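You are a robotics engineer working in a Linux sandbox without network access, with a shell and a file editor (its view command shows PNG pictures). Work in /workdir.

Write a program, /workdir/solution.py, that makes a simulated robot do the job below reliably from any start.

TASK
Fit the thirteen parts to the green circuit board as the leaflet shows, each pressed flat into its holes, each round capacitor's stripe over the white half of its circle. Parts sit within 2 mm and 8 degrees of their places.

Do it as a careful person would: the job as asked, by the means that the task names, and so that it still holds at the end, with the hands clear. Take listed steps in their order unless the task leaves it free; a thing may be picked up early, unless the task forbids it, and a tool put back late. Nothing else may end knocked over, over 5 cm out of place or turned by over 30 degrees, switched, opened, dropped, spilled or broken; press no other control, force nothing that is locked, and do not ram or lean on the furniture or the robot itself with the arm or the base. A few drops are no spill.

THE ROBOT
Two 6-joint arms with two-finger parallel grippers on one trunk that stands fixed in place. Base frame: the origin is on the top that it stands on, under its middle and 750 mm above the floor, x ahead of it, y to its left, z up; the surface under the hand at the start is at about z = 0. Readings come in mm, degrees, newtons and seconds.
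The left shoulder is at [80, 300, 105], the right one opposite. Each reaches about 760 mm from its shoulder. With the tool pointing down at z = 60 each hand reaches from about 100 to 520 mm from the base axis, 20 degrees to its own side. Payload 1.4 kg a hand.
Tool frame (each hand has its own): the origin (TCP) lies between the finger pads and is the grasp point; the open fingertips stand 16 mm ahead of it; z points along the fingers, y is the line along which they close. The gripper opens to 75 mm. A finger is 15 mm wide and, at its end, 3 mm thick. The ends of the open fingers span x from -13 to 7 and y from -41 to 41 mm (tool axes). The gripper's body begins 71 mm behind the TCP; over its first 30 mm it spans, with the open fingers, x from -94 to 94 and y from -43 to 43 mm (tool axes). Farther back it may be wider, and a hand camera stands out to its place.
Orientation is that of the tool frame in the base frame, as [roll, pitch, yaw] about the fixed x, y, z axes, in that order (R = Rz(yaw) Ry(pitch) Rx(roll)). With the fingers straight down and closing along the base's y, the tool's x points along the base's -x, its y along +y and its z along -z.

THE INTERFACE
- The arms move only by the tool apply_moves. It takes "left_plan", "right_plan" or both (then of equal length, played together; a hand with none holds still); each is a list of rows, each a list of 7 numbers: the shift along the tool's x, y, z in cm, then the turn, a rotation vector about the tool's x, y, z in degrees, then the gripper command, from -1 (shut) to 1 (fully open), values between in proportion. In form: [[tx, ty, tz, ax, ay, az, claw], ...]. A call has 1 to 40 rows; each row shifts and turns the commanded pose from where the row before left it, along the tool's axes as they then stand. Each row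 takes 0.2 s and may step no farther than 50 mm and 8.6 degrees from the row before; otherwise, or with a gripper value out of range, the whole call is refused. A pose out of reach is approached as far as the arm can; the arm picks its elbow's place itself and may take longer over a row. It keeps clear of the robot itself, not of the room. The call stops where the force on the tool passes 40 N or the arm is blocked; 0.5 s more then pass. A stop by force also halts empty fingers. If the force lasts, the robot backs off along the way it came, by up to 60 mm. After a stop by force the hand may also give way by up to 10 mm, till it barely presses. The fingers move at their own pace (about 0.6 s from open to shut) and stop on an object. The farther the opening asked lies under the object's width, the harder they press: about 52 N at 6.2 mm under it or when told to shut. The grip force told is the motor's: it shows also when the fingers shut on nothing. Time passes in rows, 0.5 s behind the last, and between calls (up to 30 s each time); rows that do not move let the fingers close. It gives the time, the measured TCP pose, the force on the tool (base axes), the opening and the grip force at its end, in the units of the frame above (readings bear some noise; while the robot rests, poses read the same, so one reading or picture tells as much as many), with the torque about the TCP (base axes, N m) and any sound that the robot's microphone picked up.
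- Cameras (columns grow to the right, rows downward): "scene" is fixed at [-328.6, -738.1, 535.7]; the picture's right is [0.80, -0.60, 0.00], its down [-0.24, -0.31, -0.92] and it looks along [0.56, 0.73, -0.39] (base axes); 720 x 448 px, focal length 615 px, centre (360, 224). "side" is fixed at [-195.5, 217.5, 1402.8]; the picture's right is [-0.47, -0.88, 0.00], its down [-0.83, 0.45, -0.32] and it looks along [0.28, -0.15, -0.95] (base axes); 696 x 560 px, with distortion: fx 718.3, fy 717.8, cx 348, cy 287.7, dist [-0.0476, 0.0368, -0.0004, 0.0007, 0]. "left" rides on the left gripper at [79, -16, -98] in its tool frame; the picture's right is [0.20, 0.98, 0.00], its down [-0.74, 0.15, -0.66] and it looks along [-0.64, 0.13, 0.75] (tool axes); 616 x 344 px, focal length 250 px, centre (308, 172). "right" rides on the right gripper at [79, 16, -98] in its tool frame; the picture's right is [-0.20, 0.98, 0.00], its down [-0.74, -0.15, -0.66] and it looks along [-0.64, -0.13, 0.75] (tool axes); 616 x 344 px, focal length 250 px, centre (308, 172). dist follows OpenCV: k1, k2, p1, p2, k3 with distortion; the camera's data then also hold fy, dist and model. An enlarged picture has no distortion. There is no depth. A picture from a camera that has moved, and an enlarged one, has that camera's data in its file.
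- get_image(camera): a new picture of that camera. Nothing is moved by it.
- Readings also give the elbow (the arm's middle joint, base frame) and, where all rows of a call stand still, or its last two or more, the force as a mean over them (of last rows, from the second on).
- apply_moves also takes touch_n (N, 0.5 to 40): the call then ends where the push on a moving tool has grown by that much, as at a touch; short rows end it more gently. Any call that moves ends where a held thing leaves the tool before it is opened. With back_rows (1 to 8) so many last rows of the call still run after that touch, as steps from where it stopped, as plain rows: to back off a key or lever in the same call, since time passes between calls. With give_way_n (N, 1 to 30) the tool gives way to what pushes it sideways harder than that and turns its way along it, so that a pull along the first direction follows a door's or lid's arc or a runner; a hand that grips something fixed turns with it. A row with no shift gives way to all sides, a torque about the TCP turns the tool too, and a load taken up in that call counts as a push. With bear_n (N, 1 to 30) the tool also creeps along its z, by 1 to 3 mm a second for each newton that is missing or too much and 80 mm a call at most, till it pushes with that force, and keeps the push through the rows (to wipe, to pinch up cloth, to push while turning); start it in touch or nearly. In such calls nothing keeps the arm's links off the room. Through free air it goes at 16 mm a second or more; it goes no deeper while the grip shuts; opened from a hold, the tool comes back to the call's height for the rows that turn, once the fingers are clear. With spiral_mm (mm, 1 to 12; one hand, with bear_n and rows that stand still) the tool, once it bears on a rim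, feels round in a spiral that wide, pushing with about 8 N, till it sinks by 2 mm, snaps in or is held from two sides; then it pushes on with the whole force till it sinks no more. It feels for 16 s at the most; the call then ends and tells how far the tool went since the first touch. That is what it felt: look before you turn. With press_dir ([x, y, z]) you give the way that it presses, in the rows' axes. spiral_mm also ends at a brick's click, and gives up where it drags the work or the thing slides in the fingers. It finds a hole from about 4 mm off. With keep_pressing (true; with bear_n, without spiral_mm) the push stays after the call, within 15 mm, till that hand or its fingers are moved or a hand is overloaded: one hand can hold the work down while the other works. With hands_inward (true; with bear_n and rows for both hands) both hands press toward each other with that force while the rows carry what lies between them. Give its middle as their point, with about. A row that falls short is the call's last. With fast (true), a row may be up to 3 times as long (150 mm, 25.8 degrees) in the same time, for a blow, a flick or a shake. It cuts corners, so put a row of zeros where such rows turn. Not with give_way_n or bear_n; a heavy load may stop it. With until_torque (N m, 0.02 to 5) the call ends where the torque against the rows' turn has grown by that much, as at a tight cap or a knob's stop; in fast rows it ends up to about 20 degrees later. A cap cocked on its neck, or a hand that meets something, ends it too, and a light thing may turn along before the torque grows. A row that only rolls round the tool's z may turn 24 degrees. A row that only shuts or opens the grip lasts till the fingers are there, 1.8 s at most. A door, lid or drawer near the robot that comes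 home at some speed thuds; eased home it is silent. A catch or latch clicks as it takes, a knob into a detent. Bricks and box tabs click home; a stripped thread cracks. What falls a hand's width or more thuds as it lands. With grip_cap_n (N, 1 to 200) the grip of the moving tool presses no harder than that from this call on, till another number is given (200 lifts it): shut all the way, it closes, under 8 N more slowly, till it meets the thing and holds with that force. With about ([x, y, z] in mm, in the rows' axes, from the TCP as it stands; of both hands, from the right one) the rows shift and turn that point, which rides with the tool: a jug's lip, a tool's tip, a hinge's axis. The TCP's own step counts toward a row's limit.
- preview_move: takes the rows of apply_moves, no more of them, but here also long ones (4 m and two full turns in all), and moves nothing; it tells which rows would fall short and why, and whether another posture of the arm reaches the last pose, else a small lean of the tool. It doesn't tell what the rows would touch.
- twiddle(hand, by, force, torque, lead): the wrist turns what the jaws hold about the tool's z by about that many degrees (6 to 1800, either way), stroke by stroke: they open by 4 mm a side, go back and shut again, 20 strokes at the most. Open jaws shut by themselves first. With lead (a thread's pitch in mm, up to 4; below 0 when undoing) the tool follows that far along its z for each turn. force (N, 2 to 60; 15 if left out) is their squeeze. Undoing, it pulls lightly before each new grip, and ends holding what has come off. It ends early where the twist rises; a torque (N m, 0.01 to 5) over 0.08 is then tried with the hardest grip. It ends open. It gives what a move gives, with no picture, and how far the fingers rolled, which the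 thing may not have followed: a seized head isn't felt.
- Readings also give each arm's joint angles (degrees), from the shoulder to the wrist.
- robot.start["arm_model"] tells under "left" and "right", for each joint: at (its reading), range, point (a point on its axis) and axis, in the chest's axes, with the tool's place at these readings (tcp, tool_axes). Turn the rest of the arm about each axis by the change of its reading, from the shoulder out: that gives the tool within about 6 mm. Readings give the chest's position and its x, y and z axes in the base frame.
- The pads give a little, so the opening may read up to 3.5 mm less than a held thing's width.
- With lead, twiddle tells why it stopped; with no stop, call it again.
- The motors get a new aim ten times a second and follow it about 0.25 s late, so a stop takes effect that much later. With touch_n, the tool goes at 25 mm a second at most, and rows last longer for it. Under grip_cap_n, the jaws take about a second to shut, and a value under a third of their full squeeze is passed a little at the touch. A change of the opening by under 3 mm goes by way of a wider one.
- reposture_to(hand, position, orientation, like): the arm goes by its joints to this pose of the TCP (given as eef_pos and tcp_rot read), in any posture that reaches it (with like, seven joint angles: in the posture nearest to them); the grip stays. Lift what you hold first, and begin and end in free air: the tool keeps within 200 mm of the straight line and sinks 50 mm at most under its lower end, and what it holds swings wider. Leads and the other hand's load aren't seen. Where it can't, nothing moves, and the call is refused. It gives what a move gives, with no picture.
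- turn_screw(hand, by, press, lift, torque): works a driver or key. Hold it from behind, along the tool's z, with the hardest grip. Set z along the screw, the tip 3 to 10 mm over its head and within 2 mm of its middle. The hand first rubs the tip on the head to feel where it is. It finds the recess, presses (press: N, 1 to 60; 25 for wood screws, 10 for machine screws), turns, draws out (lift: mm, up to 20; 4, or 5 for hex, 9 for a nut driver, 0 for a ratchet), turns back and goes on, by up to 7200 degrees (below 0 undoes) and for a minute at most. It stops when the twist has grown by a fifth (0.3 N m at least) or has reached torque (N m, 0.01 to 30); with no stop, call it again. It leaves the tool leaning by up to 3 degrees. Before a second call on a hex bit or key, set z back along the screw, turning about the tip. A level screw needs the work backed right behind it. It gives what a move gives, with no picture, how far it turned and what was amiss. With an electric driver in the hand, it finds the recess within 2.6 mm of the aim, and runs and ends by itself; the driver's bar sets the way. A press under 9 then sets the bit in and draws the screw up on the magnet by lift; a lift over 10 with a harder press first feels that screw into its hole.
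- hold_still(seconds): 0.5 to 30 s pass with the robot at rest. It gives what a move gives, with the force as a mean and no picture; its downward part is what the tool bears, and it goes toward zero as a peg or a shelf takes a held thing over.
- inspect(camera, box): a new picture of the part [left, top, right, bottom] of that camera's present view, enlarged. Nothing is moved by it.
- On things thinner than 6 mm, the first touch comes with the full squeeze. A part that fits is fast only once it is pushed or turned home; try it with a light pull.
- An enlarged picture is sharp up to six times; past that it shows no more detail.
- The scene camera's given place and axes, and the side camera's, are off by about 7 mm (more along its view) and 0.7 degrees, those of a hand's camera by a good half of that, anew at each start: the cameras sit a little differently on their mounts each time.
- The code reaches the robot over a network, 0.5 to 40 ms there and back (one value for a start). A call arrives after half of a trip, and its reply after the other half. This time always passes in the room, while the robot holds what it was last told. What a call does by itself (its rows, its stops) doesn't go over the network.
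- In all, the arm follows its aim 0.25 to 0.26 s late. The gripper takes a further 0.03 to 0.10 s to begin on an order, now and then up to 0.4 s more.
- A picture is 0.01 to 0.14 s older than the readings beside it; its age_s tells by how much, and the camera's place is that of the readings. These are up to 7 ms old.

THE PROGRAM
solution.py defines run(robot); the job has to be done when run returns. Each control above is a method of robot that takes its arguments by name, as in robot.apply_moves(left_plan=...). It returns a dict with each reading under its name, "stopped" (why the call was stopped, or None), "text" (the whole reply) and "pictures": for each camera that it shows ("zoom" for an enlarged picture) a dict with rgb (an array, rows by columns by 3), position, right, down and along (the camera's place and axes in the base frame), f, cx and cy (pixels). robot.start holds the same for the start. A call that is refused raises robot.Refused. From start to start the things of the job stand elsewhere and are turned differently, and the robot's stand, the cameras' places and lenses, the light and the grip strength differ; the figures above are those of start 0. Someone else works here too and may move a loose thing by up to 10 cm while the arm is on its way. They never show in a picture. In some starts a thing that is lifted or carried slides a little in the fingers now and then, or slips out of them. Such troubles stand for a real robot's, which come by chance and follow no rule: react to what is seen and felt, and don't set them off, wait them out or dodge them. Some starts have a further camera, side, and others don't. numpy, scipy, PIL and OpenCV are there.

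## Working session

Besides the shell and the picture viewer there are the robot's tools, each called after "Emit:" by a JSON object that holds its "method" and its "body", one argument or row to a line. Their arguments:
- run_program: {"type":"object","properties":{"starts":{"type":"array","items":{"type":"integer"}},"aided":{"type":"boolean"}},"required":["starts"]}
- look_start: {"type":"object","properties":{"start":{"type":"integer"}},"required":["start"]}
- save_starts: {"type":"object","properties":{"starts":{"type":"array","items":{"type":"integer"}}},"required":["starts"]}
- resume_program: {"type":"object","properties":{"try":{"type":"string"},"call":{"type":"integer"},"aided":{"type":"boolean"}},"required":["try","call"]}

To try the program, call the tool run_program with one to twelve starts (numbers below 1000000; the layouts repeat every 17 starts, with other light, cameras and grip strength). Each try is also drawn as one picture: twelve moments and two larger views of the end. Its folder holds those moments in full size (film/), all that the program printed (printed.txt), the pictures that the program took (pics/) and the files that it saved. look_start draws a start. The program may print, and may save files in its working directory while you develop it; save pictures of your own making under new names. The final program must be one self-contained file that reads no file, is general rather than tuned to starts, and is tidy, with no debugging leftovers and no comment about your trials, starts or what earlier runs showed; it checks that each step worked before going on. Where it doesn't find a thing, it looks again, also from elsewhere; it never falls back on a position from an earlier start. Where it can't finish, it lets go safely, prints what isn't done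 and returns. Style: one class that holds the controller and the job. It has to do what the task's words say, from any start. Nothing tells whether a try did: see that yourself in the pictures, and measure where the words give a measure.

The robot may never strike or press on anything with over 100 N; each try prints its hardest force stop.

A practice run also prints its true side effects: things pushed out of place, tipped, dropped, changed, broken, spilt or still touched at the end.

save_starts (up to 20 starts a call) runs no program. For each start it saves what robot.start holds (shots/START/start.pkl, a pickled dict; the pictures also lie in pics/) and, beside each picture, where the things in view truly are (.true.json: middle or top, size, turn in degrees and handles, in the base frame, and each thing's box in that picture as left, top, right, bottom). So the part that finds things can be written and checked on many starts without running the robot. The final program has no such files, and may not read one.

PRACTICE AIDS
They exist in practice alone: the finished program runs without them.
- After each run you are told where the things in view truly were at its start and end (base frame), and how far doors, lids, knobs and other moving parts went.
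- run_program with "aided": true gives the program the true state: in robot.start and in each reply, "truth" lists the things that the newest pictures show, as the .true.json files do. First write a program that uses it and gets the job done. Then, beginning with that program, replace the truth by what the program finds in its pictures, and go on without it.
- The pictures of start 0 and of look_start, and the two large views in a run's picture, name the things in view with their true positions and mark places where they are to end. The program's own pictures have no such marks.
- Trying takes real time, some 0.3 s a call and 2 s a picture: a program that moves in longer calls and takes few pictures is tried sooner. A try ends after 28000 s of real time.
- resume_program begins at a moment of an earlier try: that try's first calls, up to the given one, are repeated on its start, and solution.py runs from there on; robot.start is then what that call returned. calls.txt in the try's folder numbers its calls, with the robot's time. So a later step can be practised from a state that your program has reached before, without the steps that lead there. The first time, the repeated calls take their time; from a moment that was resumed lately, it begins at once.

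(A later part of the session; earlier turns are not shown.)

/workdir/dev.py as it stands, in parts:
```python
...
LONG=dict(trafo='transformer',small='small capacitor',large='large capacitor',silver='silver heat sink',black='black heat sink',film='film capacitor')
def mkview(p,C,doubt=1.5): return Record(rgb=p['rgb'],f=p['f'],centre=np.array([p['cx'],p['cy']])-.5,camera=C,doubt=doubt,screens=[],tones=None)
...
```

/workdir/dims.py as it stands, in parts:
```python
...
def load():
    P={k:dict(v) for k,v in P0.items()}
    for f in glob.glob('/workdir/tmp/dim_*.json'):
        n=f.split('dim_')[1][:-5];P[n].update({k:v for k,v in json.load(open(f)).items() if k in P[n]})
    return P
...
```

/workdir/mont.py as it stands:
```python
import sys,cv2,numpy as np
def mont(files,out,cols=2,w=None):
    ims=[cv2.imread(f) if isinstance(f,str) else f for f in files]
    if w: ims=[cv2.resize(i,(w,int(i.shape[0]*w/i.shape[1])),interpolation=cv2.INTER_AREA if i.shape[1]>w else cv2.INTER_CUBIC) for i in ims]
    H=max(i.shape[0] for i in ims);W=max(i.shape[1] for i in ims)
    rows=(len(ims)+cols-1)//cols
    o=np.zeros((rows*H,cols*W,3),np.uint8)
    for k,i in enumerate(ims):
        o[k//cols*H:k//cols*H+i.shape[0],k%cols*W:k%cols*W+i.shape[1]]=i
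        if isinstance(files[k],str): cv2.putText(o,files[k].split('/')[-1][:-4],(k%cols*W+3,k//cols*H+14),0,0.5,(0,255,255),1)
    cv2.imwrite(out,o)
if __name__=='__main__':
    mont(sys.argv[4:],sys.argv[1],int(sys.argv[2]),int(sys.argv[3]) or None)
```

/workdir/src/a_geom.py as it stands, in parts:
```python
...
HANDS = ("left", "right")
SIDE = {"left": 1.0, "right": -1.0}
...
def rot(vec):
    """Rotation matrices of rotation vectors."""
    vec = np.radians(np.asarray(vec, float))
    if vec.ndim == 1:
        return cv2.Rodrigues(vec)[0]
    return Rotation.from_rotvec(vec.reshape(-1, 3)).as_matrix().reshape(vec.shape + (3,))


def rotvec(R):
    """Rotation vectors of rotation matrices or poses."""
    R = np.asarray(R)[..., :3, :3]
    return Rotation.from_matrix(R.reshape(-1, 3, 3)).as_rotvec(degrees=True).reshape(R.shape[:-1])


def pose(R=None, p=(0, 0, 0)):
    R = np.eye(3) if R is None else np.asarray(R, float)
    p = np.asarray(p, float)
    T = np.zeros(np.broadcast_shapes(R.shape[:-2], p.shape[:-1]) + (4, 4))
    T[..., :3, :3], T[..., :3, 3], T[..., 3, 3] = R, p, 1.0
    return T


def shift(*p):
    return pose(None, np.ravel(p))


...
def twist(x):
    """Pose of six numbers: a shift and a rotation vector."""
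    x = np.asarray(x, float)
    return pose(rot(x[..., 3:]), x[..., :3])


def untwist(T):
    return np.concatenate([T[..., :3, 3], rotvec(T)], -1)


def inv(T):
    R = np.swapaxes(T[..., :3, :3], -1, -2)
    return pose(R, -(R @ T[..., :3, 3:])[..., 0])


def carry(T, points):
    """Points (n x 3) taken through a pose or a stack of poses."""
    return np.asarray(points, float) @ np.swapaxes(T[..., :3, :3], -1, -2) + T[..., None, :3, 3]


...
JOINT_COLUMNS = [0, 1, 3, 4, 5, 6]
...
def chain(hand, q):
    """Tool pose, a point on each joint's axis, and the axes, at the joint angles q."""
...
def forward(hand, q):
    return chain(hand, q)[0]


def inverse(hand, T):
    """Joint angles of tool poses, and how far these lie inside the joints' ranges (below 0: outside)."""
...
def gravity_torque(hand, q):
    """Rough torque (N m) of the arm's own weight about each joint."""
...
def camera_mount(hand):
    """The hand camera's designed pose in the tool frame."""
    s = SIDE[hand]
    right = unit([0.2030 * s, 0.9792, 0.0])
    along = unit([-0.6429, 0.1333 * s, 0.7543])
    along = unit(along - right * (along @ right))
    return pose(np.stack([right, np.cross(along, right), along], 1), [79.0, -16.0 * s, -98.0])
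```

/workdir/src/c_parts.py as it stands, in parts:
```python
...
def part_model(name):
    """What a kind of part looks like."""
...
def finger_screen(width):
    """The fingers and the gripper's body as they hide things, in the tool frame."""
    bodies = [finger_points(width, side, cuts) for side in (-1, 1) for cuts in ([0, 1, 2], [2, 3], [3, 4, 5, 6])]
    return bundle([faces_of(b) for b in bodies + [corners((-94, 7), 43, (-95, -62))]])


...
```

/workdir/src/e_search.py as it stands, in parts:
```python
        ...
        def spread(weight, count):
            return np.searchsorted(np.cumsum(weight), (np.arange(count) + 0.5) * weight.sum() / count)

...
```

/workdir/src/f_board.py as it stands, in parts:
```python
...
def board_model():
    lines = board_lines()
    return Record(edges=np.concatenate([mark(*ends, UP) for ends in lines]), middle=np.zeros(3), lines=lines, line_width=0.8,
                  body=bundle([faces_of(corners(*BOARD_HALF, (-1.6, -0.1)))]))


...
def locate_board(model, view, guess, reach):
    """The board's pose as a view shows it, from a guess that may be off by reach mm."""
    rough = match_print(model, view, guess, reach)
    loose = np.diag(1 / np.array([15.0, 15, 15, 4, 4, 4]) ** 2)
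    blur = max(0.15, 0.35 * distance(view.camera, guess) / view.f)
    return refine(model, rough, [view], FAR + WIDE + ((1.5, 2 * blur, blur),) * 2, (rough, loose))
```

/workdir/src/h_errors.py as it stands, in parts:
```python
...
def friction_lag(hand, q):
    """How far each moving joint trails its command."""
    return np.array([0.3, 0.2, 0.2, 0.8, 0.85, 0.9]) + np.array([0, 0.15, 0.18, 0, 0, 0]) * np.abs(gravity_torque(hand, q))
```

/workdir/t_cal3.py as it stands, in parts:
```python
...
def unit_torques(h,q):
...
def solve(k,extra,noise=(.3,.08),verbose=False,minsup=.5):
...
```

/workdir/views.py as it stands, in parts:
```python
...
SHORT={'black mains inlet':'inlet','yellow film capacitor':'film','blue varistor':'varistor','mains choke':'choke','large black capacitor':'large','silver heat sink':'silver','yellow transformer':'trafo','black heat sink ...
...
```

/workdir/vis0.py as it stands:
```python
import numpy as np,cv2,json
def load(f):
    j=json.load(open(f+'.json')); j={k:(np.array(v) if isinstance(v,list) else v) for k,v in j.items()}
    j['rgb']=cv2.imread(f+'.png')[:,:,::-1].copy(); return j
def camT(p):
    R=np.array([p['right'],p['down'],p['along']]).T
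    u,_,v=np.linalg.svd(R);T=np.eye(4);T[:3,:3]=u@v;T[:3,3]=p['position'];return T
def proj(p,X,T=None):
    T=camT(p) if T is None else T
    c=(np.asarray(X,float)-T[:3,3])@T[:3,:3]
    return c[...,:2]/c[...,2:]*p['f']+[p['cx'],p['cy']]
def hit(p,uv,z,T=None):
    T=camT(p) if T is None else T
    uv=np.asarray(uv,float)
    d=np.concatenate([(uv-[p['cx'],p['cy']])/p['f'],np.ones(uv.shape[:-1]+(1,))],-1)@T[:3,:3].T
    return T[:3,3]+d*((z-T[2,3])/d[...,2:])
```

```bash
cd /workdir; export OMP_NUM_THREADS=1; cat > t_cal5.py <<'E'
from dev import *
from scipy.optimize import least_squares
O=pickle.load(open('tmp/cal11.pkl','rb'))
for k in O:
  for h in HANDS:
    ob=[o for o in O[k]['obs'] if o.hand==h];q=np.array([o.q for o in ob]);cmd=np.array([o.__dict__.setdefault('cmd0',o.cmd) for o in ob]);Tc=forward(h,cmd)
    dirn=np.sign(np.diff(cmd,axis=0));big=np.abs(np.diff(cmd,axis=0))>8;S=shift(400,300*SIDE[h],120);lag=friction_lag(h,q)
    def res(x):
        c=inverse(h,S@twist(x[:6])@inv(S)@Tc)[0];return (((c-q)[1:]-dirn*lag[1:]*x[6:12])*big).ravel()
    r=least_squares(res,np.r_[np.zeros(6),np.ones(6)],loss='cauchy',f_scale=.15);x=r.x
    print(k,h,x,np.median(np.abs(r.fun[big.ravel()])).round(2))
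    c=inverse(h,S@twist(x[:6])@inv(S)@Tc)[0]
    for o,cc in zip(ob,c):o.cmd=cc;o.slack=np.clip((o.q-cc)/.15,-1,1)
pickle.dump(O,open('tmp/cal11.pkl','wb'))
E
python3 t_cal5.py; python3 t_cal3.py
```

```text
0 left [-1.34  0.98 -2.29  0.06  0.22 -0.04  0.94  0.95  0.82  1.23  1.35  1.03] 0.21
0 right [-0.76  0.03 -0.91 -0.17  0.14  0.17  1.39  0.73  0.91  1.46  1.26  1.19] 0.18
4 left [ 0.23 -1.37 -0.72 -0.18  0.13 -0.06  1.21  0.67  0.88  1.57  1.25  1.12] 0.15
4 right [ 0.22 -1.93  0.92 -0.39  0.08 -0.09  0.92  0.86  1.    1.44  1.33  1.03] 0.16
14 left [-1.02 -0.19 -2.72  0.16  0.17 -0.07  0.61  0.87  0.95  1.72  1.16  1.15] 0.25
14 right [-1.07  0.11 -0.7  -0.03  0.16  0.07  1.08  0.96  1.02  1.54  1.31  1.01] 0.18
23 left [ 1.01  3.27 -0.23  0.29 -0.1  -0.    1.02  0.92  0.8   1.64  1.32  1.05] 0.19
23 right [-1.57 -0.75 -0.18 -0.27  0.2  -0.17  0.95  0.73  0.83  1.35  1.35  0.92] 0.18
27 left [ 0.58  2.58 -2.49  0.33  0.29 -0.01  1.3   0.82  0.88  1.45  1.4   1.08] 0.21
27 right [-0.66 -0.5  -0.11 -0.15  0.08 -0.18  0.59  0.52  0.91  1.8   1.49  1.18] 0.33
3 left [-0.11  1.15 -3.18  0.03  0.23 -0.21  0.76  0.99  0.85  1.23  1.29  1.03] 0.2
3 right [-1.19  0.29  0.16 -0.17  0.08 -0.01  1.39  1.07  1.01  1.66  1.48  1.19] 0.18
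[] [1122, 658, 2218, 1500, 1702, 1239] 6703 2034 [0.74 0.62 0.68 0.16 0.18 0.14]
['play'] [1092, 651, 1832, 1375, 1530, 1187] 5517 2034 [0.56 0.53 0.6  0.14 0.16 0.15]
['gplay'] [853, 616, 2041, 1326, 1708, 1121] 5755 2034 [0.64 0.57 0.61 0.15 0.15 0.13]
['scale'] [1120, 667, 2057, 1481, 1676, 1233] 6166 2034 [0.66 0.57 0.66 0.16 0.16 0.14]
['sin'] [1033, 682, 2057, 1425, 1687, 1238] 5683 2034 [0.61 0.53 0.64 0.15 0.15 0.14]
['mass'] [1140, 697, 2108, 1524, 1608, 1203] 5778 2034 [0.62 0.56 0.62 0.15 0.15 0.14]
['lagd'] [1089, 666, 1758, 1458, 1486, 1233] 5503 2034 [0.6  0.55 0.62 0.14 0.15 0.14]
['base'] [1119, 653, 2215, 1290, 1584, 1120] 6089 2034 [0.71 0.61 0.65 0.14 0.16 0.14]
['f'] [1129, 661, 2195, 1500, 1709, 1247] 6659 2034 [0.74 0.64 0.67 0.17 0.17 0.14]
```

```bash
cd /workdir; export OMP_NUM_THREADS=1; cat > t_cal6.py <<'E'
from dev import *
O=pickle.load(open('tmp/cal11.pkl','rb'))
for k in O:
  for h in HANDS:
    ob=[o for o in O[k]['obs'] if o.hand==h];q=np.array([o.q for o in ob]);cmd=np.array([o.cmd0 for o in ob]);T,P,A=chain(h,q)
    F=np.array([o.reply[h+'_wrist_force'] for o in ob]);M=np.array([o.reply[h+'_torque'] for o in ob])
    tau=((np.cross(T[:,None,:3,3]-P,F[:,None])*1e-3+M[:,None])*A).sum(-1);d=q-cmd
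    qr=np.array([inverse(h,pose(Rotation.from_euler('xyz',o.reply[h+'_tcp_rot'],degrees=True).as_matrix(),o.reply[h+'_eef_pos']))[0] for o in ob])
    print(k,h,'K',np.array([np.polyfit(d[:,j],tau[:,j],1)[0] for j in range(6)]),'r',np.array([np.corrcoef(d[:,j],tau[:,j])[0,1] for j in range(6)]),'|tau|',np.median(abs(tau),0),'dq',np.abs(qr-q).max(0))
E
python3 t_cal6.py
```

```text
0 left K [-0.12 -0.13  0.61 -0.08  0.03  0.04] r [-0.16 -0.24  0.84 -0.23  0.2   0.45] |tau| [0.26 0.24 0.63 0.34 0.13 0.07] dq [0.64 0.54 0.94 0.86 0.51 1.27]
0 right K [ 0.38 -0.21  0.68 -0.23  0.    0.05] r [ 0.51 -0.29  0.92 -0.51  0.03  0.51] |tau| [0.21 0.26 0.72 0.34 0.1  0.08] dq [0.71 0.39 0.91 0.54 0.66 0.54]
4 left K [ 0.31 -0.36  0.86 -0.19 -0.02  0.04] r [ 0.56 -0.5   0.89 -0.4  -0.16  0.45] |tau| [0.28 0.34 0.92 0.45 0.12 0.06] dq [0.84 0.44 0.48 0.43 0.49 0.92]
4 right K [ 0.4  -0.13  0.77 -0.16  0.08  0.06] r [ 0.25 -0.36  0.83 -0.21  0.32  0.36] |tau| [0.35 0.3  0.99 0.69 0.17 0.11] dq [0.18 0.65 1.42 0.99 0.16 0.32]
14 left K [ 0.3  -0.21  0.65 -0.17  0.03  0.02] r [ 0.34 -0.37  0.83 -0.39  0.17  0.2 ] |tau| [0.29 0.33 0.77 0.39 0.09 0.09] dq [0.8  0.46 0.74 0.67 0.65 0.74]
14 right K [ 0.28 -0.13  0.8  -0.02 -0.06  0.02] r [ 0.4  -0.15  0.9  -0.04 -0.4   0.14] |tau| [0.26 0.33 0.78 0.31 0.1  0.08] dq [0.41 0.34 0.44 0.67 0.38 0.66]
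23 left K [ 0.15 -0.06  0.65 -0.15  0.03  0.02] r [ 0.2  -0.14  0.88 -0.42  0.23  0.22] |tau| [0.2  0.24 0.75 0.4  0.12 0.1 ] dq [1.23 0.76 0.88 1.05 0.93 1.34]
23 right K [ 0.16 -0.    0.69 -0.03  0.    0.02] r [ 0.3  -0.01  0.85 -0.07  0.02  0.24] |tau| [0.24 0.26 0.53 0.19 0.14 0.08] dq [1.04 0.68 1.26 0.75 0.74 0.91]
27 left K [ 0.04 -0.17  0.59 -0.08 -0.    0.  ] r [ 0.18 -0.35  0.84 -0.2  -0.03  0.03] |tau| [0.18 0.24 0.74 0.36 0.1  0.07] dq [0.66 0.41 0.37 0.37 0.46 0.6 ]
27 right K [ 0.26 -0.15  0.7  -0.12 -0.04  0.05] r [ 0.4  -0.24  0.81 -0.29 -0.24  0.5 ] |tau| [0.34 0.35 0.92 0.46 0.2  0.07] dq [0.39 0.29 0.53 0.3  0.32 0.43]
3 left K [ 0.02 -0.06  0.75 -0.12  0.01  0.04] r [ 0.09 -0.1   0.9  -0.24  0.12  0.37] |tau| [0.19 0.29 0.83 0.43 0.15 0.08] dq [0.52 0.38 0.49 0.38 0.39 0.62]
3 right K [ 0.22 -0.13  0.67 -0.07 -0.03  0.05] r [ 0.3  -0.23  0.83 -0.16 -0.32  0.42] |tau| [0.21 0.33 0.78 0.42 0.09 0.06] dq [0.81 0.44 0.99 0.53 0.59 0.59]
```

```bash
cd /workdir; export OMP_NUM_THREADS=1; cat > t_cal7.py <<'E'
from t_cal3 import *
for k in O:
  for o in O[k]['obs']:
    h=o.hand;o.dq=o.q-inverse(h,pose(Rotation.from_euler('xyz',o.reply[h+'_tcp_rot'],degrees=True).as_matrix(),o.reply[h+'_eef_pos']))[0];o.slack=np.clip((o.q-o.cmd0)/.15,-1,1);o.cmd=o.cmd0
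R={k:solve(k,['play','gplay','lagd']) for k in O}
dq=np.array([np.abs(o.dq).max() for r in R.values() for h in HANDS for o in r.data[h].ob]);E=np.concatenate([e for r in R.values() for e in r.E])
for a,b in((0,.1),(.1,.2),(.2,.3),(.3,.5),(.5,2)):m=(dq>=a)&(dq<b);print(a,b,m.sum(),np.sqrt((E[m]**2).mean(0)))
ob=R[14].data['left'].ob
for a,o in list(zip(ob,ob[1:]))[:14]:print((o.cmd-a.cmd).round(),o.dq,(o.q-o.cmd).round(1))
E
python3 t_cal7.py; sed -n 20,32p runs/011_start14/calls.txt
```

```text
0 0.1 2 [0.64 1.29 0.94 0.15 0.1  0.19]
0.1 0.2 43 [0.71 0.5  0.72 0.14 0.16 0.14]
0.2 0.3 83 [0.65 0.51 0.62 0.14 0.12 0.14]
0.3 0.5 147 [0.73 0.63 0.74 0.16 0.18 0.13]
0.5 2 64 [0.82 0.99 0.64 0.13 0.2  0.26]
[ 39. -12.   2. -25.  14.  -6.] [ 0.27  0.05  0.05 -0.21  0.23  0.26] [-0.2  0.8 -0.4  1.1 -0.7  0.8]
[-19.  12.  -9.  19.  28. -10.] [ 0.22  0.04  0.08 -0.11  0.18  0.23] [ 0.4 -0.5  1.2 -0.9 -0.7  0.9]
[ 30.  30. -37.   1. -18.  27.] [ 0.13  0.05  0.05 -0.17  0.01  0.21] [ 0.1 -1.4  2.  -0.8  1.1 -0.9]
[-34.   9.  -5.  18. -28.  10.] [ 0.13 -0.06  0.19 -0.25 -0.03  0.29] [ 0.3 -0.8  0.7 -1.2  1.4 -0.6]
[  7. -53.  41.  -5. -10.  30.] [ 0.29 -0.15  0.34 -0.67  0.09  0.62] [-0.5  0.1 -0.4  0.6  1.1 -1.5]
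[-16.  28. -17.  -1.   8.  24.] [ 0.1  -0.09  0.26 -0.3   0.02  0.27] [ 0.3 -1.   2.4  0.  -0.9 -1.1]
[ 30.  -5. -20.  -1.  36.   3.] [ 0.18 -0.09  0.2  -0.16  0.29  0.21] [-0.1  0.6  1.1  0.3 -0.8 -0.8]
[ -0. -42.  34.   8.   5. -32.] [ 0.52 -0.02  0.15 -0.13  0.37  0.38] [ 0.9  0.  -0.6 -0.7  0.2  2.1]
[-31.  -4.  37. -38. -44.  41.] [ 0.29 -0.19  0.25 -0.37  0.2   0.42] [ 0.7 -0.2 -0.6  1.2  1.6 -0.9]
[ 44.   3. -20. -28.  30. -22.] [ 0.26 -0.04  0.17 -0.17  0.31  0.05] [ 0.6 -0.5  1.7  1.   0.4  1.1]
[-13.  19.  22. -24.   1.  13.] [0.09 0.02 0.03 0.   0.19 0.09] [ 1.1 -1.3 -0.   1.6  0.1 -0.8]
[ -6.  25. -23.  27.  -7.  -2.] [ 0.13  0.1   0.02 -0.08  0.04  0.15] [ 0.7 -0.9  1.5 -1.2  1.2  0.5]
[-13. -13. -25.  -1. -39.   4.] [ 0.11  0.02  0.08 -0.14  0.1   0.13] [ 0.6  0.   2.1 -1.4  1.1 -0.7]
[ -7. -26.  50.  -3.   9. -48.] [ 0.29 -0.09  0.08 -0.17  0.34  0.15] [ 0.5  0.5 -1.2  1.2 -0.8  1. ]
20 30.1 s inspect
21 30.1 s inspect
22 32.5 s apply_moves
23 32.5 s inspect
24 34.7 s apply_moves
25 34.7 s inspect
26 36.6 s apply_moves
27 36.7 s inspect
28 38.7 s apply_moves
29 38.7 s inspect
30 40.6 s apply_moves
31 40.7 s inspect
32 43.2 s apply_moves
```

```bash
cd /workdir; export OMP_NUM_THREADS=1; cat > t_cal8.py <<'E'
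from dev import *
from vis0 import camT
O=pickle.load(open('tmp/cal11.pkl','rb'))
rd=lambda r,h:pose(Rotation.from_euler('xyz',r[h+'_tcp_rot'],degrees=True).as_matrix(),r[h+'_eef_pos'])
for k in (14,3):
  for h in HANDS:
    ob=[o for o in O[k]['obs'] if o.hand==h]
    X=np.array([untwist(inv(rd(o.reply,h))@forward(h,o.q)) for o in ob]);print(k,h,X.mean(0),X.std(0))
    X=np.array([np.array(o.reply[h+'_joint angles'])[JOINT_COLUMNS]-inverse(h,rd(o.reply,h))[0] for o in ob]);print('  ja-ik',X.mean(0),X.std(0))
    X=np.array([np.array(o.reply[h+'_joint angles'])[JOINT_COLUMNS]-o.q for o in ob]);print('  ja-pic',X.mean(0),X.std(0))
np.set_printoptions(precision=4)
for k in(0,1,3,14):
    s=pickle.load(open(f'shots/{k}/start.pkl','rb'))
    for h in HANDS:print(k,h,untwist(inv(camera_mount(h))@inv(rd(s,h))@camT(s['pictures'][h])))
print(camera_mount('left'))
E
python3 t_cal8.py
```

```text
14 left [-0.34 -0.55  0.5   0.01  0.01 -0.04] [0.69 0.61 0.49 0.07 0.08 0.06]
  ja-ik [-0.   -0.01  0.03 -0.03 -0.01  0.  ] [0.05 0.04 0.05 0.06 0.06 0.05]
  ja-pic [-0.27 -0.01 -0.11  0.13 -0.21 -0.27] [0.16 0.17 0.16 0.17 0.18 0.16]
14 right [-0.39  0.24 -0.5   0.02  0.04 -0.  ] [0.3  0.33 0.19 0.05 0.06 0.06]
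  ja-ik [ 0.02 -0.    0.01 -0.01  0.01  0.02] [0.05 0.05 0.06 0.06 0.04 0.06]
  ja-pic [ 0.19 -0.08  0.19 -0.21  0.15  0.19] [0.16 0.13 0.09 0.13 0.14 0.17]
3 left [-0.42  0.01  0.09  0.    0.01  0.05] [0.71 0.82 0.35 0.03 0.04 0.03]
  ja-ik [-0.03  0.01  0.01 -0.01 -0.03 -0.01] [0.12 0.04 0.05 0.05 0.1  0.09]
  ja-pic [ 0.18  0.1  -0.18  0.03  0.11  0.23] [0.2  0.17 0.14 0.11 0.14 0.2 ]
3 right [-0.41  0.47 -0.11  0.01 -0.02 -0.  ] [0.5  0.53 0.39 0.04 0.06 0.04]
  ja-ik [ 0.01  0.    0.    0.01  0.   -0.01] [0.06 0.05 0.05 0.07 0.05 0.06]
  ja-pic [-0.23 -0.08  0.2  -0.1  -0.2  -0.22] [0.19 0.15 0.2  0.15 0.15 0.16]
0 left [ 0.498  -0.2154  0.5     0.0121 -0.0171 -0.0278]
0 right [ 0.329  -0.2852 -0.6659 -0.0335  0.017   0.0236]
1 left [-1.4663 -0.4342  0.0819  0.0349  0.0106 -0.0366]
1 right [-0.1426  0.8204  0.0115  0.0068  0.0079 -0.046 ]
3 left [ 0.7316 -0.2083  0.7656 -0.046  -0.096   0.0184]
3 right [ 0.6471 -0.4325 -0.5245 -0.0861 -0.0116  0.0356]
14 left [-0.8973 -0.9786  0.1607  0.0193  0.0402  0.0391]
14 right [-0.1369  0.3998 -0.2508  0.0403  0.0036  0.0115]
[[  0.203   -0.7386  -0.6429  79.    ]
 [  0.9792   0.1531   0.1333 -16.    ]
 [  0.      -0.6566   0.7543 -98.    ]
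 [  0.       0.       0.       1.    ]]
```

```bash
cd /workdir; export OMP_NUM_THREADS=1; python3 - <<'E'
from dev import *
O=pickle.load(open('tmp/cal11.pkl','rb'))
for k in O:
  for o in O[k]['obs']:
    h=o.hand;o.q0=getattr(o,'q0',o.q);T=forward(h,o.q0);T[:3,3]=o.reply[h+'_eef_pos'];o.q=inverse(h,T)[0];o.cmd=o.cmd0;o.slack=np.clip((o.q-o.cmd)/.15,-1,1)
pickle.dump(O,open('tmp/cal11.pkl','wb'))
E
cat > t_cal4.py <<'E'
from t_cal3 import *
for ex in (['lagd'],['gplay'],['play','gplay','lagd'],['play','gplay','lagd','base'],['play','gplay','lagd','mass'],['play','gplay','lagd','sin'],['play','gplay','lagd','f']):
    R={k:solve(k,ex) for k in O};E=np.concatenate([e for r in R.values() for e in r.E]);print(ex,[round(r.ev) for r in R.values()],np.median(np.abs(E),0)*1.48)
    if len(ex)==4:
        X=np.array([r.data[h].x for r in R.values() for h in HANDS]);N=R[0].data['left'].names
        print('    ',' | '.join(f'{n} {X[::2,j].mean():.2f} {X[1::2,j].mean():.2f} {X[:,j].std():.2f}' for j,n in enumerate(N) if abs(X[:,j].mean())>X[:,j].std()*.8 and abs(X[:,j].mean())>.02));print('    ',[r.B[:3,3].round(1).tolist() for r in R.values()],np.mean([r.B[2,:2] for r in R.values()],0)*57)
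E
python3 t_cal4.py
```

```text
['lagd'] [1120, 677, 1695, 1455, 1443, 1235] [0.54 0.57 0.67 0.15 0.17 0.14]
['gplay'] [886, 603, 1903, 1218, 1635, 1127] [0.56 0.55 0.59 0.15 0.16 0.14]
['play', 'gplay', 'lagd'] [826, 608, 1379, 1105, 1276, 1045] [0.4  0.39 0.5  0.14 0.13 0.13]
['play', 'gplay', 'lagd', 'base'] [810, 610, 1362, 880, 1073, 933] [0.36 0.32 0.44 0.1  0.1  0.1 ]
     flex1 0.06 0.05 0.02 | flex3 0.33 0.28 0.12 | flex4 0.62 0.32 0.43 | play0 -0.15 -0.06 0.07 | play1 -0.09 -0.11 0.07 | play3 -0.11 -0.07 0.06 | play4 -0.17 -0.11 0.11 | play5 -0.12 -0.02 0.08 | gplay1 0.27 0.19 0.14 | gplay3 0.16 0.06 0.08 | gplay4 0.10 0.11 0.08 | lagd0 0.22 0.06 0.12 | lagd1 0.13 0.13 0.08 | lagd3 0.11 0.06 0.07 | lagd4 0.19 0.14 0.13 | lagd5 0.20 0.10 0.12 | brx 0.10 0.07 0.08 | bry -1.01 -0.68 0.40
     [[278.3, -66.9, 21.4], [272.5, 426.7, 23.3], [276.6, -168.8, 20.8], [269.4, -68.9, 22.4], [270.4, 177.1, 22.1], [271.3, 139.3, 21.9]] [-0.04 -0.18]
['play', 'gplay', 'lagd', 'mass'] [907, 666, 1406, 1133, 1238, 1066] [0.36 0.34 0.42 0.11 0.11 0.11]
     off1 -0.42 -0.26 0.42 | flex3 0.35 0.21 0.17 | flex4 0.20 0.15 0.14 | play0 -0.15 -0.06 0.08 | play1 -0.09 -0.11 0.06 | play2 -0.11 -0.06 0.10 | play3 -0.11 -0.07 0.06 | play4 -0.18 -0.13 0.11 | gplay1 0.24 0.18 0.14 | gplay3 0.17 0.08 0.07 | gplay4 0.10 0.16 0.10 | tz4 0.10 0.08 0.07 | lagd0 0.20 0.04 0.13 | lagd1 0.14 0.11 0.09 | lagd3 0.10 0.07 0.09 | lagd4 0.18 0.14 0.11 | lagd5 0.19 0.05 0.12
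     [[278.7, -66.4, 19.1], [272.7, 424.9, 21.4], [276.7, -169.1, 16.6], [269.4, -66.8, 21.4], [269.8, 174.3, 18.6], [271.5, 139.6, 19.2]] [ 0.1  -1.06]
['play', 'gplay', 'lagd', 'sin'] [870, 662, 1413, 1159, 1247, 1102] [0.34 0.37 0.45 0.12 0.12 0.12]
     off1 -0.76 -0.54 0.55 | flex1 0.13 0.10 0.07 | flex3 0.34 0.11 0.21 | play0 -0.14 -0.08 0.06 | play1 -0.11 -0.09 0.06 | play2 -0.09 -0.10 0.09 | play3 -0.10 -0.06 0.07 | play4 -0.16 -0.16 0.13 | gplay1 0.21 0.16 0.13 | gplay3 0.18 0.04 0.11 | gplay4 0.13 0.18 0.10 | sin1 -0.52 -0.46 0.56 | lagd0 0.22 0.12 0.11 | lagd1 0.15 0.11 0.09 | lagd2 0.08 0.08 0.07 | lagd3 0.11 0.06 0.07 | lagd4 0.17 0.18 0.13 | lagd5 0.20 0.06 0.12 | my 0.42 2.85 2.00
     [[278.8, -67.2, 19.4], [272.4, 425.3, 22.2], [276.7, -169.1, 17.7], [269.3, -67.1, 20.9], [269.4, 174.2, 19.3], [271.7, 140.0, 18.1]] [ 0.09 -1.05]
['play', 'gplay', 'lagd', 'f'] [832, 604, 1382, 1107, 1280, 1046] [0.4  0.39 0.46 0.14 0.13 0.13]
     flex1 0.06 0.05 0.02 | flex3 0.32 0.13 0.20 | flex4 0.51 0.23 0.31 | play0 -0.14 -0.07 0.07 | play1 -0.10 -0.10 0.06 | play2 -0.10 -0.06 0.09 | play3 -0.11 -0.08 0.06 | play4 -0.18 -0.15 0.13 | gplay1 0.27 0.18 0.14 | gplay3 0.17 0.03 0.10 | gplay4 0.10 0.15 0.09 | lagd0 0.21 0.09 0.12 | lagd1 0.14 0.12 0.08 | lagd2 0.08 0.05 0.08 | lagd3 0.11 0.07 0.07 | lagd4 0.19 0.17 0.14 | lagd5 0.20 0.04 0.14
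     [[278.8, -66.6, 19.6], [272.8, 424.7, 22.4], [277.1, -168.9, 17.4], [269.4, -66.9, 20.6], [269.9, 174.2, 18.1], [271.6, 139.7, 18.4]] [ 0.07 -1.05]
```

```bash
cd /workdir; export OMP_NUM_THREADS=1; cat views.py t_fit.py; python3 - <<'E'
import pickle
D=pickle.load(open('/workdir/runs/008_start0/log.pkl','rb'));print(D.keys());L=D['log'];print(len(L),L[0].keys());print([(l['cam'],l['tag'],l['box'] is not None) for l in L[:44]])
E
```

```text
import pickle,numpy as np,cv2,sys
from devcal import *
from mont import mont
SHORT={'black mains inlet':'inlet','yellow film capacitor':'film','blue varistor':'varistor','mains choke':'choke','large black capacitor':'large','silver heat sink':'silver','yellow transformer':'trafo','black heat sink':'black','green terminal block':'terminal','copper rod coil':'coil','small green capacitor':'small'}
def gather():
    V={}
    for run in('008_start0','008_start1','008_start2'):
        D=pickle.load(open(f'runs/{run}/log.pkl','rb'))
        for l in D['log']:
            if l['tag'][0]=='part':
                _,k,n=l['tag'];V.setdefault((SHORT[n],run[-1],k),dict(truth=D['start']['truth'][k],views=[]))['views'].append(dict(l['pic'],C=l['C']))
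    pickle.dump(V,open('tmp/views.pkl','wb'))
def upright(v,ctr,half,S=300):
    "virtual camera aimed at ctr, with world up at the top"
    C=v['C'];al=unit(ctr-C[:3,3]);r=unit(np.cross(al,UP));R=np.stack([r,np.cross(al,r),al],1);f=S/2/half*np.linalg.norm(ctr-C[:3,3])
    K=np.array([[f,0,S/2-.5],[0,f,S/2-.5],[0,0,1]]);Hm=brd0.Kmat(v)@C[:3,:3].T@R@np.linalg.inv(K)
    return dict(rgb=cv2.warpPerspective(v['rgb'],Hm,(S,S),flags=cv2.INTER_CUBIC|cv2.WARP_INVERSE_MAP),C=pose(R,C[:3,3]),f=f,cx=S/2,cy=S/2)
if __name__=='__main__':
    if sys.argv[1]=='g': gather();sys.exit()
    V=pickle.load(open('tmp/views.pkl','rb'));ims=[]
    for a in sys.argv[1:]:
        n,s=a.split(':')
        for k,d in V.items():
            if k[0]==n and k[1]==s:
                vs=d['views'];ctr=np.array(d['truth']['centre'])
                for v in (vs+vs*5)[:5]:
                    im=upright(v,ctr,np.linalg.norm(d['truth']['size'])/2+3,280)['rgb'][:,:,::-1]
                    ims.append((255*(im/255.)**.7).astype(np.uint8))
                break
    mont(ims,'tmp/a.png',5)
from dev import *
V=pickle.load(open('tmp/views.pkl','rb'));K={}
rng=np.random.default_rng(0);out={};ims=[]
# table tint per start and camera is approximated per view set
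for key,d in V.items():
    name=LONG.get(key[0],key[0])
    if len(sys.argv)>1 and key[0] not in sys.argv[1:]:continue
    if name not in K: t=time.time();K[name]=build_kind(name);sketches(K[name].model)
    k=K[name];vs=[mkview(p,p['C']) for p in d['views']]
    if not vs: continue
    px=np.concatenate([v.rgb[::6,::6].reshape(-1,3) for v in vs]).astype(float)+3;c=px/px.mean(1,keepdims=True);w=np.median(c[(c.max(1)-c.min(1))<.35],0)
    for v in vs:v.white=w;v.doubt=2
    ctr=np.array(d['truth']['centre'],float);t=time.time()
    use=vs;maps=[cue_maps(v,ctr,k.model.radius+22) for v in use];t1=time.time()
    poses,sc=rough_poses(k,maps,ctr,14 if d['truth']['foot_top_z'][0]>8 else 0,rng,7,4000);t2=time.time()
    f=find_pose(k,use,maps,poses);t3=time.time()
    mid=carry(f.pose,[k.model.middle])[0]
    print(key,len(vs),'slide %.1f'%np.abs(f.slides).max(),'d',mid-ctr,'tilt %.0f/%.0f'%(np.degrees(np.arccos(f.pose[2,2])),d['truth']['tilt']),'sup %.2f col %.2f score %.0f lead %.0f'%(f.support,f.colour,f.score,f.lead))
    out[key]=(f.pose,w,f.slides);ims+=[overlay(k.model,f.pose,v,s,230) for v,s in list(zip(use,f.slides))[:2]]
pickle.dump(out,open('tmp/fits.pkl','wb'))
for i in range(0,len(ims),36): mont(ims[i:i+36],f'tmp/a{i//36}.png',6)
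dict_keys(['log', 'hist', 'start'])
116 dict_keys(['cam', 'box', 'pic', 'tag', 'n', 'truth', 'read', 'cmd'])
[('left', 'board', False), ('left', 'boardz', True), ('left', 'board', False), ('left', 'boardz', True), ('left', 'board', False), ('left', 'boardz', True), ('left', 'board', False), ('left', 'boardz', True), ('left', 'board', False), ('left', 'boardz', True), ('left', 'board', False), ('left', 'boardz', True), ('left', 'board', False), ('left', 'boardz', True), ('left', 'board', False), ('left', 'boardz', True), ('left', ('part', 0, 'black mains inlet'), True), ('left', ('part', 0, 'black mains inlet'), True), ('left', ('part', 0, 'black mains inlet'), True), ('left', ('part', 0, 'black mains inlet'), True), ('left', ('part', 0, 'black mains inlet'), True), ('left', ('part', 0, 'black mains inlet'), True), ('left', ('part', 0, 'black mains inlet'), True), ('left', ('part', 1, 'yellow film capacitor'), True), ('left', ('part', 1, 'yellow film capacitor'), True), ('left', ('part', 1, 'yellow film capacitor'), True), ('left', ('part', 1, 'yellow film capacitor'), True), ('left', ('part', 1, 'yellow film capacitor'), True), ('left', ('part', 1, 'yellow film capacitor'), True), ('left', ('part', 1, 'yellow film capacitor'), True), ('left', ('part', 2, 'blue varistor'), True), ('left', ('part', 2, 'blue varistor'), True), ('left', ('part', 2, 'blue varistor'), True), ('left', ('part', 2, 'blue varistor'), True), ('left', ('part', 2, 'blue varistor'), True), ('left', ('part', 2, 'blue varistor'), True), ('left', ('part', 2, 'blue varistor'), True), ('left', ('part', 3, 'mains choke'), True), ('left', ('part', 3, 'mains choke'), True), ('left', ('part', 3, 'mains choke'), True), ('left', ('part', 3, 'mains choke'), True), ('left', ('part', 3, 'mains choke'), True), ('left',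 ('part', 3, 'mains choke'), True), ('left', ('part', 3, 'mains choke'), True)]
```

```bash
cd /workdir; export OMP_NUM_THREADS=1; cat > prep8.py <<'E'
from dev import *
from vis0 import camT
from views import SHORT
F=pickle.load(open('tmp/fits.pkl','rb'));M=board_model();FS=finger_screen(75);out={}
rd=lambda r,h:pose(Rotation.from_euler('xyz',r[h+'_tcp_rot'],degrees=True).as_matrix(),r[h+'_eef_pos'])
for s,y in(('0',-67),('1',34),('2',127)):
    D=pickle.load(open(f'runs/008_start{s}/log.pkl','rb'));B=pose(rot([0,0,-90]),[282,y,20]);obs=[];pts=[];cnt={}
    for l in D['log']:
        h=l['cam'];p=l['pic'];T=pose(rot(rotvec(camT(p)@inv(camera_mount(h)))),l['read'][h+'_eef_pos']);q=inverse(h,T)[0];cmd=inverse(h,l['cmd'][h])[0]
        o=Record(hand=h,q=q,cmd=cmd,slack=np.clip((q-cmd)/.15,-1,1))
        if l['tag']=='boardz':
            v=mkview(p,T@camera_mount(h),1e-3);v.screens=[(T,FS)];f=locate_board(M,v,B,45);o.__dict__.update(seen=inv(v.camera)@f.pose,spread=f.spread,camera=v.camera,support=f.support);obs.append(o)
        elif l['tag'][0]=='part':
            key=(SHORT[l['tag'][2]],s,l['tag'][1]);P,w,sl=F[key];i=cnt[key]=cnt.get(key,-1)+1;m=part_model(LONG.get(key[0],key[0])).middle
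            o.local=carry(inv(l['C']),carry(P,[m]))[0]+[*sl[i],0];o.truth=np.array(D['start']['truth'][key[2]]['centre'],float);o.key=key;pts.append(o)
    out[s]=dict(B=B,obs=obs,pts=pts);print(len(obs),len(pts),min(o.support for o in obs))
pickle.dump(out,open('tmp/cal8.pkl','wb'))
E
python3 prep8.py
cat > t_cal9.py <<'E'
from dev import *
from scipy.optimize import least_squares
O=pickle.load(open('tmp/cal8.pkl','rb'))
for s,D in O.items():
    S={}
    for h in HANDS:
        ob=[o for o in D['obs'] if o.hand==h and o.support>.45];pt=[o for o in D['pts'] if o.hand==h];a=ob+pt
        W=[np.linalg.inv(np.linalg.cholesky((K:=np.kron(np.eye(2),o.camera[:3,:3].T))@o.spread@K.T*2+np.diag([.4**2]*3+[.12**2]*3))) for o in ob]
        q=np.array([o.q for o in a]);S[h]=Record(q=q,tau=gravity_torque(h,q),d=q-np.array([o.cmd for o in a]),n=len(ob),W=np.array(W),seen=np.array([o.seen for o in ob]),local=np.array([o.local for o in pt]),truth=np.array([o.truth for o in pt]))
    sg=np.r_[30,30,5,2,2,5,np.tile(np.r_[[2]*6,.01,.2,.2,.4,.6,.3,[.15]*6,.01,.3,.2,.2,.2,.2,4,4,4,.4,.4,.4,2,2,2,1,1],2)]
    def errs(x):
        B=D['B']@twist(x[:6]);out=[]
        for i,h in enumerate(HANDS):
            p=x[6+35*i:41+35*i];d=S[h];foot=shift(60,300*SIDE[h],0)
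            C=foot@twist(np.r_[p[30:35],0])@inv(foot)@forward(h,d.q+p[:6]+p[6:12]*d.tau+p[12:18]*d.d+p[18:24]*np.tanh(d.tau/.1))@camera_mount(h)@twist(p[24:30]);P=inv(C[:d.n])@B
            L=np.einsum('nij,nj->ni',inv(C[d.n:])[:,:3],np.c_[d.truth,np.ones(len(d.truth))])
            out+=[np.einsum('nij,nj->ni',d.W,np.c_[P[:,:3,3]-d.seen[:,:3,3],rotvec(P@inv(d.seen))]),(L[:,:2]-d.local[:,:2]*L[:,2:]/d.local[:,2:])/.7]
        return out
    r=least_squares(lambda x:np.concatenate([e.ravel() for e in errs(x)]+[x/sg]),np.zeros(len(sg)),loss='soft_l1',f_scale=2);x=r.x;sd=np.sqrt(np.diag(np.linalg.inv(r.jac.T@r.jac)))
    B=D['B']@twist(x[:6]);print(s,'B',B[:3,3],B[2,:2]*57.3,sd[:6],[np.sqrt((e**2).mean()).round(2) for e in errs(x)])
    for i in(0,1):p=x[6+35*i:41+35*i];print('  off',p[:6],'flex',p[7:12],'lag',p[12:18],'gplay',p[19:24],'base',p[30:],sd[36+35*i:41+35*i])
E
python3 t_cal9.py
```

```text
16 84 0.4262952850463185
16 91 0.35893425567669146
16 91 0.04877159542573881
0 B [275.18 -70.07  22.14] [ 0.01 -0.12] [0.19 0.22 0.27 0.11 0.1  0.09] [np.float64(0.65), np.float64(0.56), np.float64(0.57), np.float64(0.56)]
  off [ 0.15 -0.4   0.25  0.32  0.55 -0.23] flex [ 0.05 -0.03  0.28 -0.35  0.01] lag [0.3  0.05 0.02 0.09 0.04 0.06] gplay [-0.01  0.    0.12  0.29  0.04] base [ 2.7  -0.6  -2.04  0.22 -0.38] [0.28 0.26 1.21 0.16 0.19]
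  off [ 0.07 -0.38  0.84 -2.29  0.65  0.6 ] flex [ 0.07 -0.05  0.3  -0.2   0.01] lag [0.22 0.04 0.02 0.11 0.06 0.08] gplay [-0.01  0.01  0.11  0.17  0.03] base [-6.02  0.97  0.46 -0.03 -0.64] [0.38 0.44 1.37 0.18 0.22]
1 B [275.32  30.34  21.6 ] [-0.04 -0.1 ] [0.18 0.21 0.27 0.1  0.08 0.08] [np.float64(0.49), np.float64(0.65), np.float64(0.55), np.float64(0.73)]
  off [ 0.16  0.18  0.62 -1.08  0.8   2.32] flex [ 0.04 -0.04  0.32  0.17 -0.  ] lag [0.26 0.06 0.03 0.1  0.11 0.03] gplay [ 0.    0.01  0.11  0.14 -0.01] base [-0.35  0.42 -0.61  0.03 -0.92] [0.16 0.16 1.17 0.06 0.12]
  off [ 0.47  0.29 -1.12 -3.06  1.28 -1.59] flex [ 0.01  0.13  0.17  0.07 -0.  ] lag [ 0.39 -0.01 -0.01  0.03  0.11  0.06] gplay [ 0.01 -0.01  0.09  0.09 -0.01] base [-13.64   0.72  -0.21  -0.06  -0.27] [0.55 0.52 1.38 0.23 0.23]
2 B [274.88 129.98  22.92] [-0.04  0.05] [0.23 0.22 0.34 0.13 0.07 0.08] [np.float64(0.64), np.float64(0.84), np.float64(0.55), np.float64(0.61)]
  off [ 0.14  0.07 -0.1  -3.04  0.83  0.15] flex [ 0.07 -0.03  0.38  0.63  0.  ] lag [0.26 0.05 0.04 0.14 0.05 0.01] gplay [ 0.   -0.    0.06  0.08  0.02] base [-12.31  -1.93  -1.34   0.06  -1.02] [0.16 0.14 1.2  0.04 0.15]
  off [-0.12 -0.55  0.57  2.35 -0.3   1.56] flex [ 0.05 -0.04  0.45  0.38  0.  ] lag [0.34 0.08 0.06 0.08 0.1  0.11] gplay [-0.01  0.01  0.16  0.06  0.  ] base [11.54 -1.08 -3.5  -0.27 -0.52] [0.39 0.33 1.43 0.26 0.23]
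```

```bash
cd /workdir; export OMP_NUM_THREADS=1; cat > t_cal10.py <<'E'
from dev import *
from t_cal3 import unit_torques
O=pickle.load(open('tmp/cal11.pkl','rb'));O.update(pickle.load(open('tmp/cal8.pkl','rb')))
e=np.eye(6)
def feats(h,q,d,ex):
    tau=gravity_torque(h,q);F=[(f'off{j}',2.,e[j]+0*q) for j in range(6)]+[(f'flex{j}',.5,e[j]*tau) for j in range(1,6)]
    if 'lag' in ex:F+=[(f'lag{j}',.2,e[j]*d) for j in range(6)]
    if 'play' in ex:F+=[(f'play{j}',.2,e[j]*np.clip(d/.15,-1,1)) for j in range(6)]
    if 'gplay' in ex:F+=[(f'gplay{j}',.2,e[j]*np.tanh(tau/.1)) for j in range(1,6)]
    for x in ex:
        if isinstance(x,tuple):F+=[(f'tplay{j}',.2,e[j]*np.tanh((tau+x[0]*d*[1.4,1.4,1.4,.17,.17,.17])/np.array([x[1]]*3+[x[2]]*3))) for j in range(6)]
    if 'mass' in ex:
        for n,u in unit_torques(h,q).items():F+=[(f'{n}{j}',.3,e[j]*u) for j in range(1,6) if np.abs(u[:,j]).max()>1e-3]
    if 'sin' in ex:F+=[(f'sin{j}',.5,e[j]*np.sin(np.radians(q))) for j in range(6)]+[(f'cos{j}',.5,e[j]*np.cos(np.radians(q))) for j in range(6)]
    return F
def setup(k,ex,noise=(.3,.09)):
    D=O[k];S={}
    for h in HANDS:
        ob=[o for o in D['obs'] if o.hand==h and o.support>.5];pt=[o for o in D.get('pts',[]) if o.hand==h];a=ob+pt
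        W=[np.linalg.inv(np.linalg.cholesky((K:=np.kron(np.eye(2),o.camera[:3,:3].T))@o.spread@K.T*2+np.diag([noise[0]**2]*3+[noise[1]**2]*3))) for o in ob]
        q=np.array([o.q for o in a]);F=feats(h,q,q-np.array([o.cmd for o in a]),ex)
        S[h]=Record(q=q,F=np.array([f[2] for f in F]),n=len(ob),W=np.array(W),seen=np.array([o.seen for o in ob]),local=np.array([o.local for o in pt]).reshape(-1,3),truth=np.array([o.truth for o in pt]).reshape(-1,3))
    names=[f[0] for f in F]+'mx my mz mrx mry mrz bx by bz brx bry'.split();sig=np.array([f[1] for f in F]+[4,4,4,.4,.4,.4,8,2,2,.5,1.])
    B=D['B'].copy();B[2,3]=22
    return Record(S=S,names=names,sig=sig,B=B,x=np.zeros(6+2*len(sig)))
def err(P,h,p,xb):
    d=P.S[h];n=len(d.F);foot=shift(60,300*SIDE[h],0);B=P.B@twist(xb)
    C=foot@twist(np.r_[p[n+6:],0])@inv(foot)@forward(h,d.q+np.tensordot(p[:n],d.F,1))@camera_mount(h)@twist(p[n:n+6]);Q=inv(C[:d.n])@B
    L=np.einsum('nij,nj->ni',inv(C[d.n:])[:,:3],np.c_[d.truth,np.ones(len(d.truth))]);E=np.c_[Q[:,:3,3]-d.seen[:,:3,3],rotvec(Q@inv(d.seen))]
    return np.r_[np.einsum('nij,nj->ni',d.W,E).ravel(),((L[:,:2]-d.local[:,:2]*L[:,2:]/d.local[:,2:])/.5).ravel()],E
def solve(P,mu,sig,its=4):
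    N=len(sig);sg=np.r_[30,30,1,.05,.05,5,sig,sig];m=np.r_[np.zeros(6),mu,mu];x=P.x
    for it in range(its):
        H=np.diag(1/sg**2);g=-H@(x-m);cost=(x-m)@H@(x-m);P.E=[]
        for i,h in enumerate(HANDS):
            p=x[6+i*N:6+(i+1)*N];r,E=err(P,h,p,x[:6]);J=np.zeros((len(r),len(x)));P.E.append(E)
            for j in range(6):J[:,j]=(err(P,h,p,x[:6]+e[j]*.01)[0]-r)/.01
            for j in range(N):J[:,6+i*N+j]=(err(P,h,p+np.eye(N)[j]*.01,x[:6])[0]-r)/.01
            w=1/(1+r**2/9) if P.x.any() or it>1 else np.ones(len(r));H=H+(J.T*w)@J;g-=J.T@(w*r);cost+=(9*np.log(1+r**2/9)).sum()
        x=x+np.linalg.solve(H,g)
    P.x=x;P.var=np.diag(np.linalg.inv(H));P.ev=cost+np.linalg.slogdet(H)[1]+2*np.log(sg).sum()
def em(ex,rounds=8,show=True,noise=(.3,.09)):
    Ps=[setup(k,ex,noise) for k in O];sig=Ps[0].sig;mu=0*sig
    for r in range(rounds):
        for P in Ps:solve(P,mu,sig,1 if r else 5)
        X=np.concatenate([P.x[6:].reshape(2,-1) for P in Ps]);V=np.concatenate([P.var[6:].reshape(2,-1) for P in Ps]);gam=np.maximum(1-V/sig**2,1e-3).sum(0)
        mu=mu+((X-mu).sum(0))/(gam+1);sig=np.sqrt((((X-X.mean(0))**2).sum(0)+.02*sig**2)/(gam+.02)).clip(1e-3,20)
    E=np.concatenate([x for P in Ps for x in P.E]);print(ex,round(sum(P.ev for P in Ps)),[round(P.ev) for P in Ps],np.median(np.abs(E),0)*1.48)
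    if show:print('   ',' | '.join(f'{n} {m:.2f} {s:.2f}' for n,m,s in zip(Ps[0].names,mu,sig)))
    return Ps
if __name__=='__main__':
    Ps=em(['lag','play','gplay']);print([(P.B@twist(P.x[:6]))[:3,3] for P in Ps])
    for ex in(['lag'],['lag',(1,.3,.05)],['lag',(1,.1,.02)],['lag',(.5,.3,.1)]):em(ex,6,ex==['lag',(1,.3,.05)])
E
time python3 t_cal10.py
```

```text
['lag', 'play', 'gplay'] 6170 [641, 457, 1256, 730, 965, 771, 406, 464, 480] [0.36 0.32 0.43 0.1  0.1  0.09]
    off0 0.03 0.18 | off1 -0.09 0.33 | off2 0.09 0.43 | off3 -0.54 1.69 | off4 0.03 0.91 | off5 0.07 2.19 | flex1 0.05 0.02 | flex2 0.04 0.07 | flex3 0.33 0.08 | flex4 0.39 0.18 | flex5 0.25 0.35 | lag0 0.16 0.08 | lag1 0.10 0.03 | lag2 0.05 0.01 | lag3 0.09 0.04 | lag4 0.16 0.08 | lag5 0.14 0.07 | play0 0.08 0.04 | play1 -0.04 0.03 | play2 -0.03 0.03 | play3 0.00 0.02 | play4 -0.04 0.06 | play5 -0.00 0.04 | gplay1 0.24 0.12 | gplay2 0.02 0.06 | gplay3 0.13 0.04 | gplay4 0.12 0.04 | gplay5 0.07 0.14 | mx 0.34 2.15 | my 0.90 2.57 | mz 0.13 3.92 | mrx -0.07 0.32 | mry 0.05 0.23 | mrz -0.05 0.12 | bx -2.67 7.93 | by -0.13 1.45 | bz -1.06 1.23 | brx 0.06 0.04 | bry -0.93 0.37
[array([274.8 , -69.87,  21.49]), array([270.39, 426.08,  22.72]), array([ 271.92, -171.38,   21.4 ]), array([265.72, -71.67,  22.18]), array([268.94, 175.52,  22.01]), array([272.21, 132.54,  21.62]), array([275.22, -70.01,  22.17]), array([275.28,  30.32,  21.67]), array([274.94, 130.05,  22.64])]
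['lag'] 7430 [999, 529, 1435, 1045, 1027, 943, 456, 483, 513] [0.59 0.47 0.5  0.11 0.13 0.12]
['lag', (1, 0.3, 0.05)] 6448 [713, 475, 1375, 733, 966, 865, 409, 455, 456] [0.44 0.35 0.45 0.1  0.11 0.1 ]
    off0 0.03 0.18 | off1 -0.03 0.32 | off2 -0.08 0.40 | off3 -0.50 1.70 | off4 0.02 0.91 | off5 0.07 2.19 | flex1 0.05 0.02 | flex2 0.08 0.06 | flex3 0.33 0.12 | flex4 0.71 0.19 | flex5 0.89 0.84 | lag0 0.09 0.13 | lag1 0.05 0.03 | lag2 0.02 0.02 | lag3 0.08 0.06 | lag4 0.09 0.06 | lag5 0.15 0.08 | tplay0 0.12 0.07 | tplay1 0.18 0.11 | tplay2 -0.01 0.06 | tplay3 0.10 0.04 | tplay4 0.08 0.03 | tplay5 -0.02 0.05 | mx 0.35 2.18 | my 0.90 2.57 | mz 0.19 3.87 | mrx -0.07 0.32 | mry 0.04 0.22 | mrz -0.05 0.13 | bx -2.64 7.94 | by -0.15 1.51 | bz -1.07 1.32 | brx 0.06 0.02 | bry -0.95 0.38
['lag', (1, 0.1, 0.02)] 6495 [728, 482, 1379, 736, 960, 878, 411, 457, 464] [0.43 0.36 0.46 0.11 0.11 0.1 ]
['lag', (0.5, 0.3, 0.1)] 6218 [656, 441, 1340, 684, 981, 821, 392, 443, 460] [0.42 0.33 0.44 0.1  0.11 0.1 ]
real	0m15.366s
user	0m15.050s
sys	0m0.041s
```

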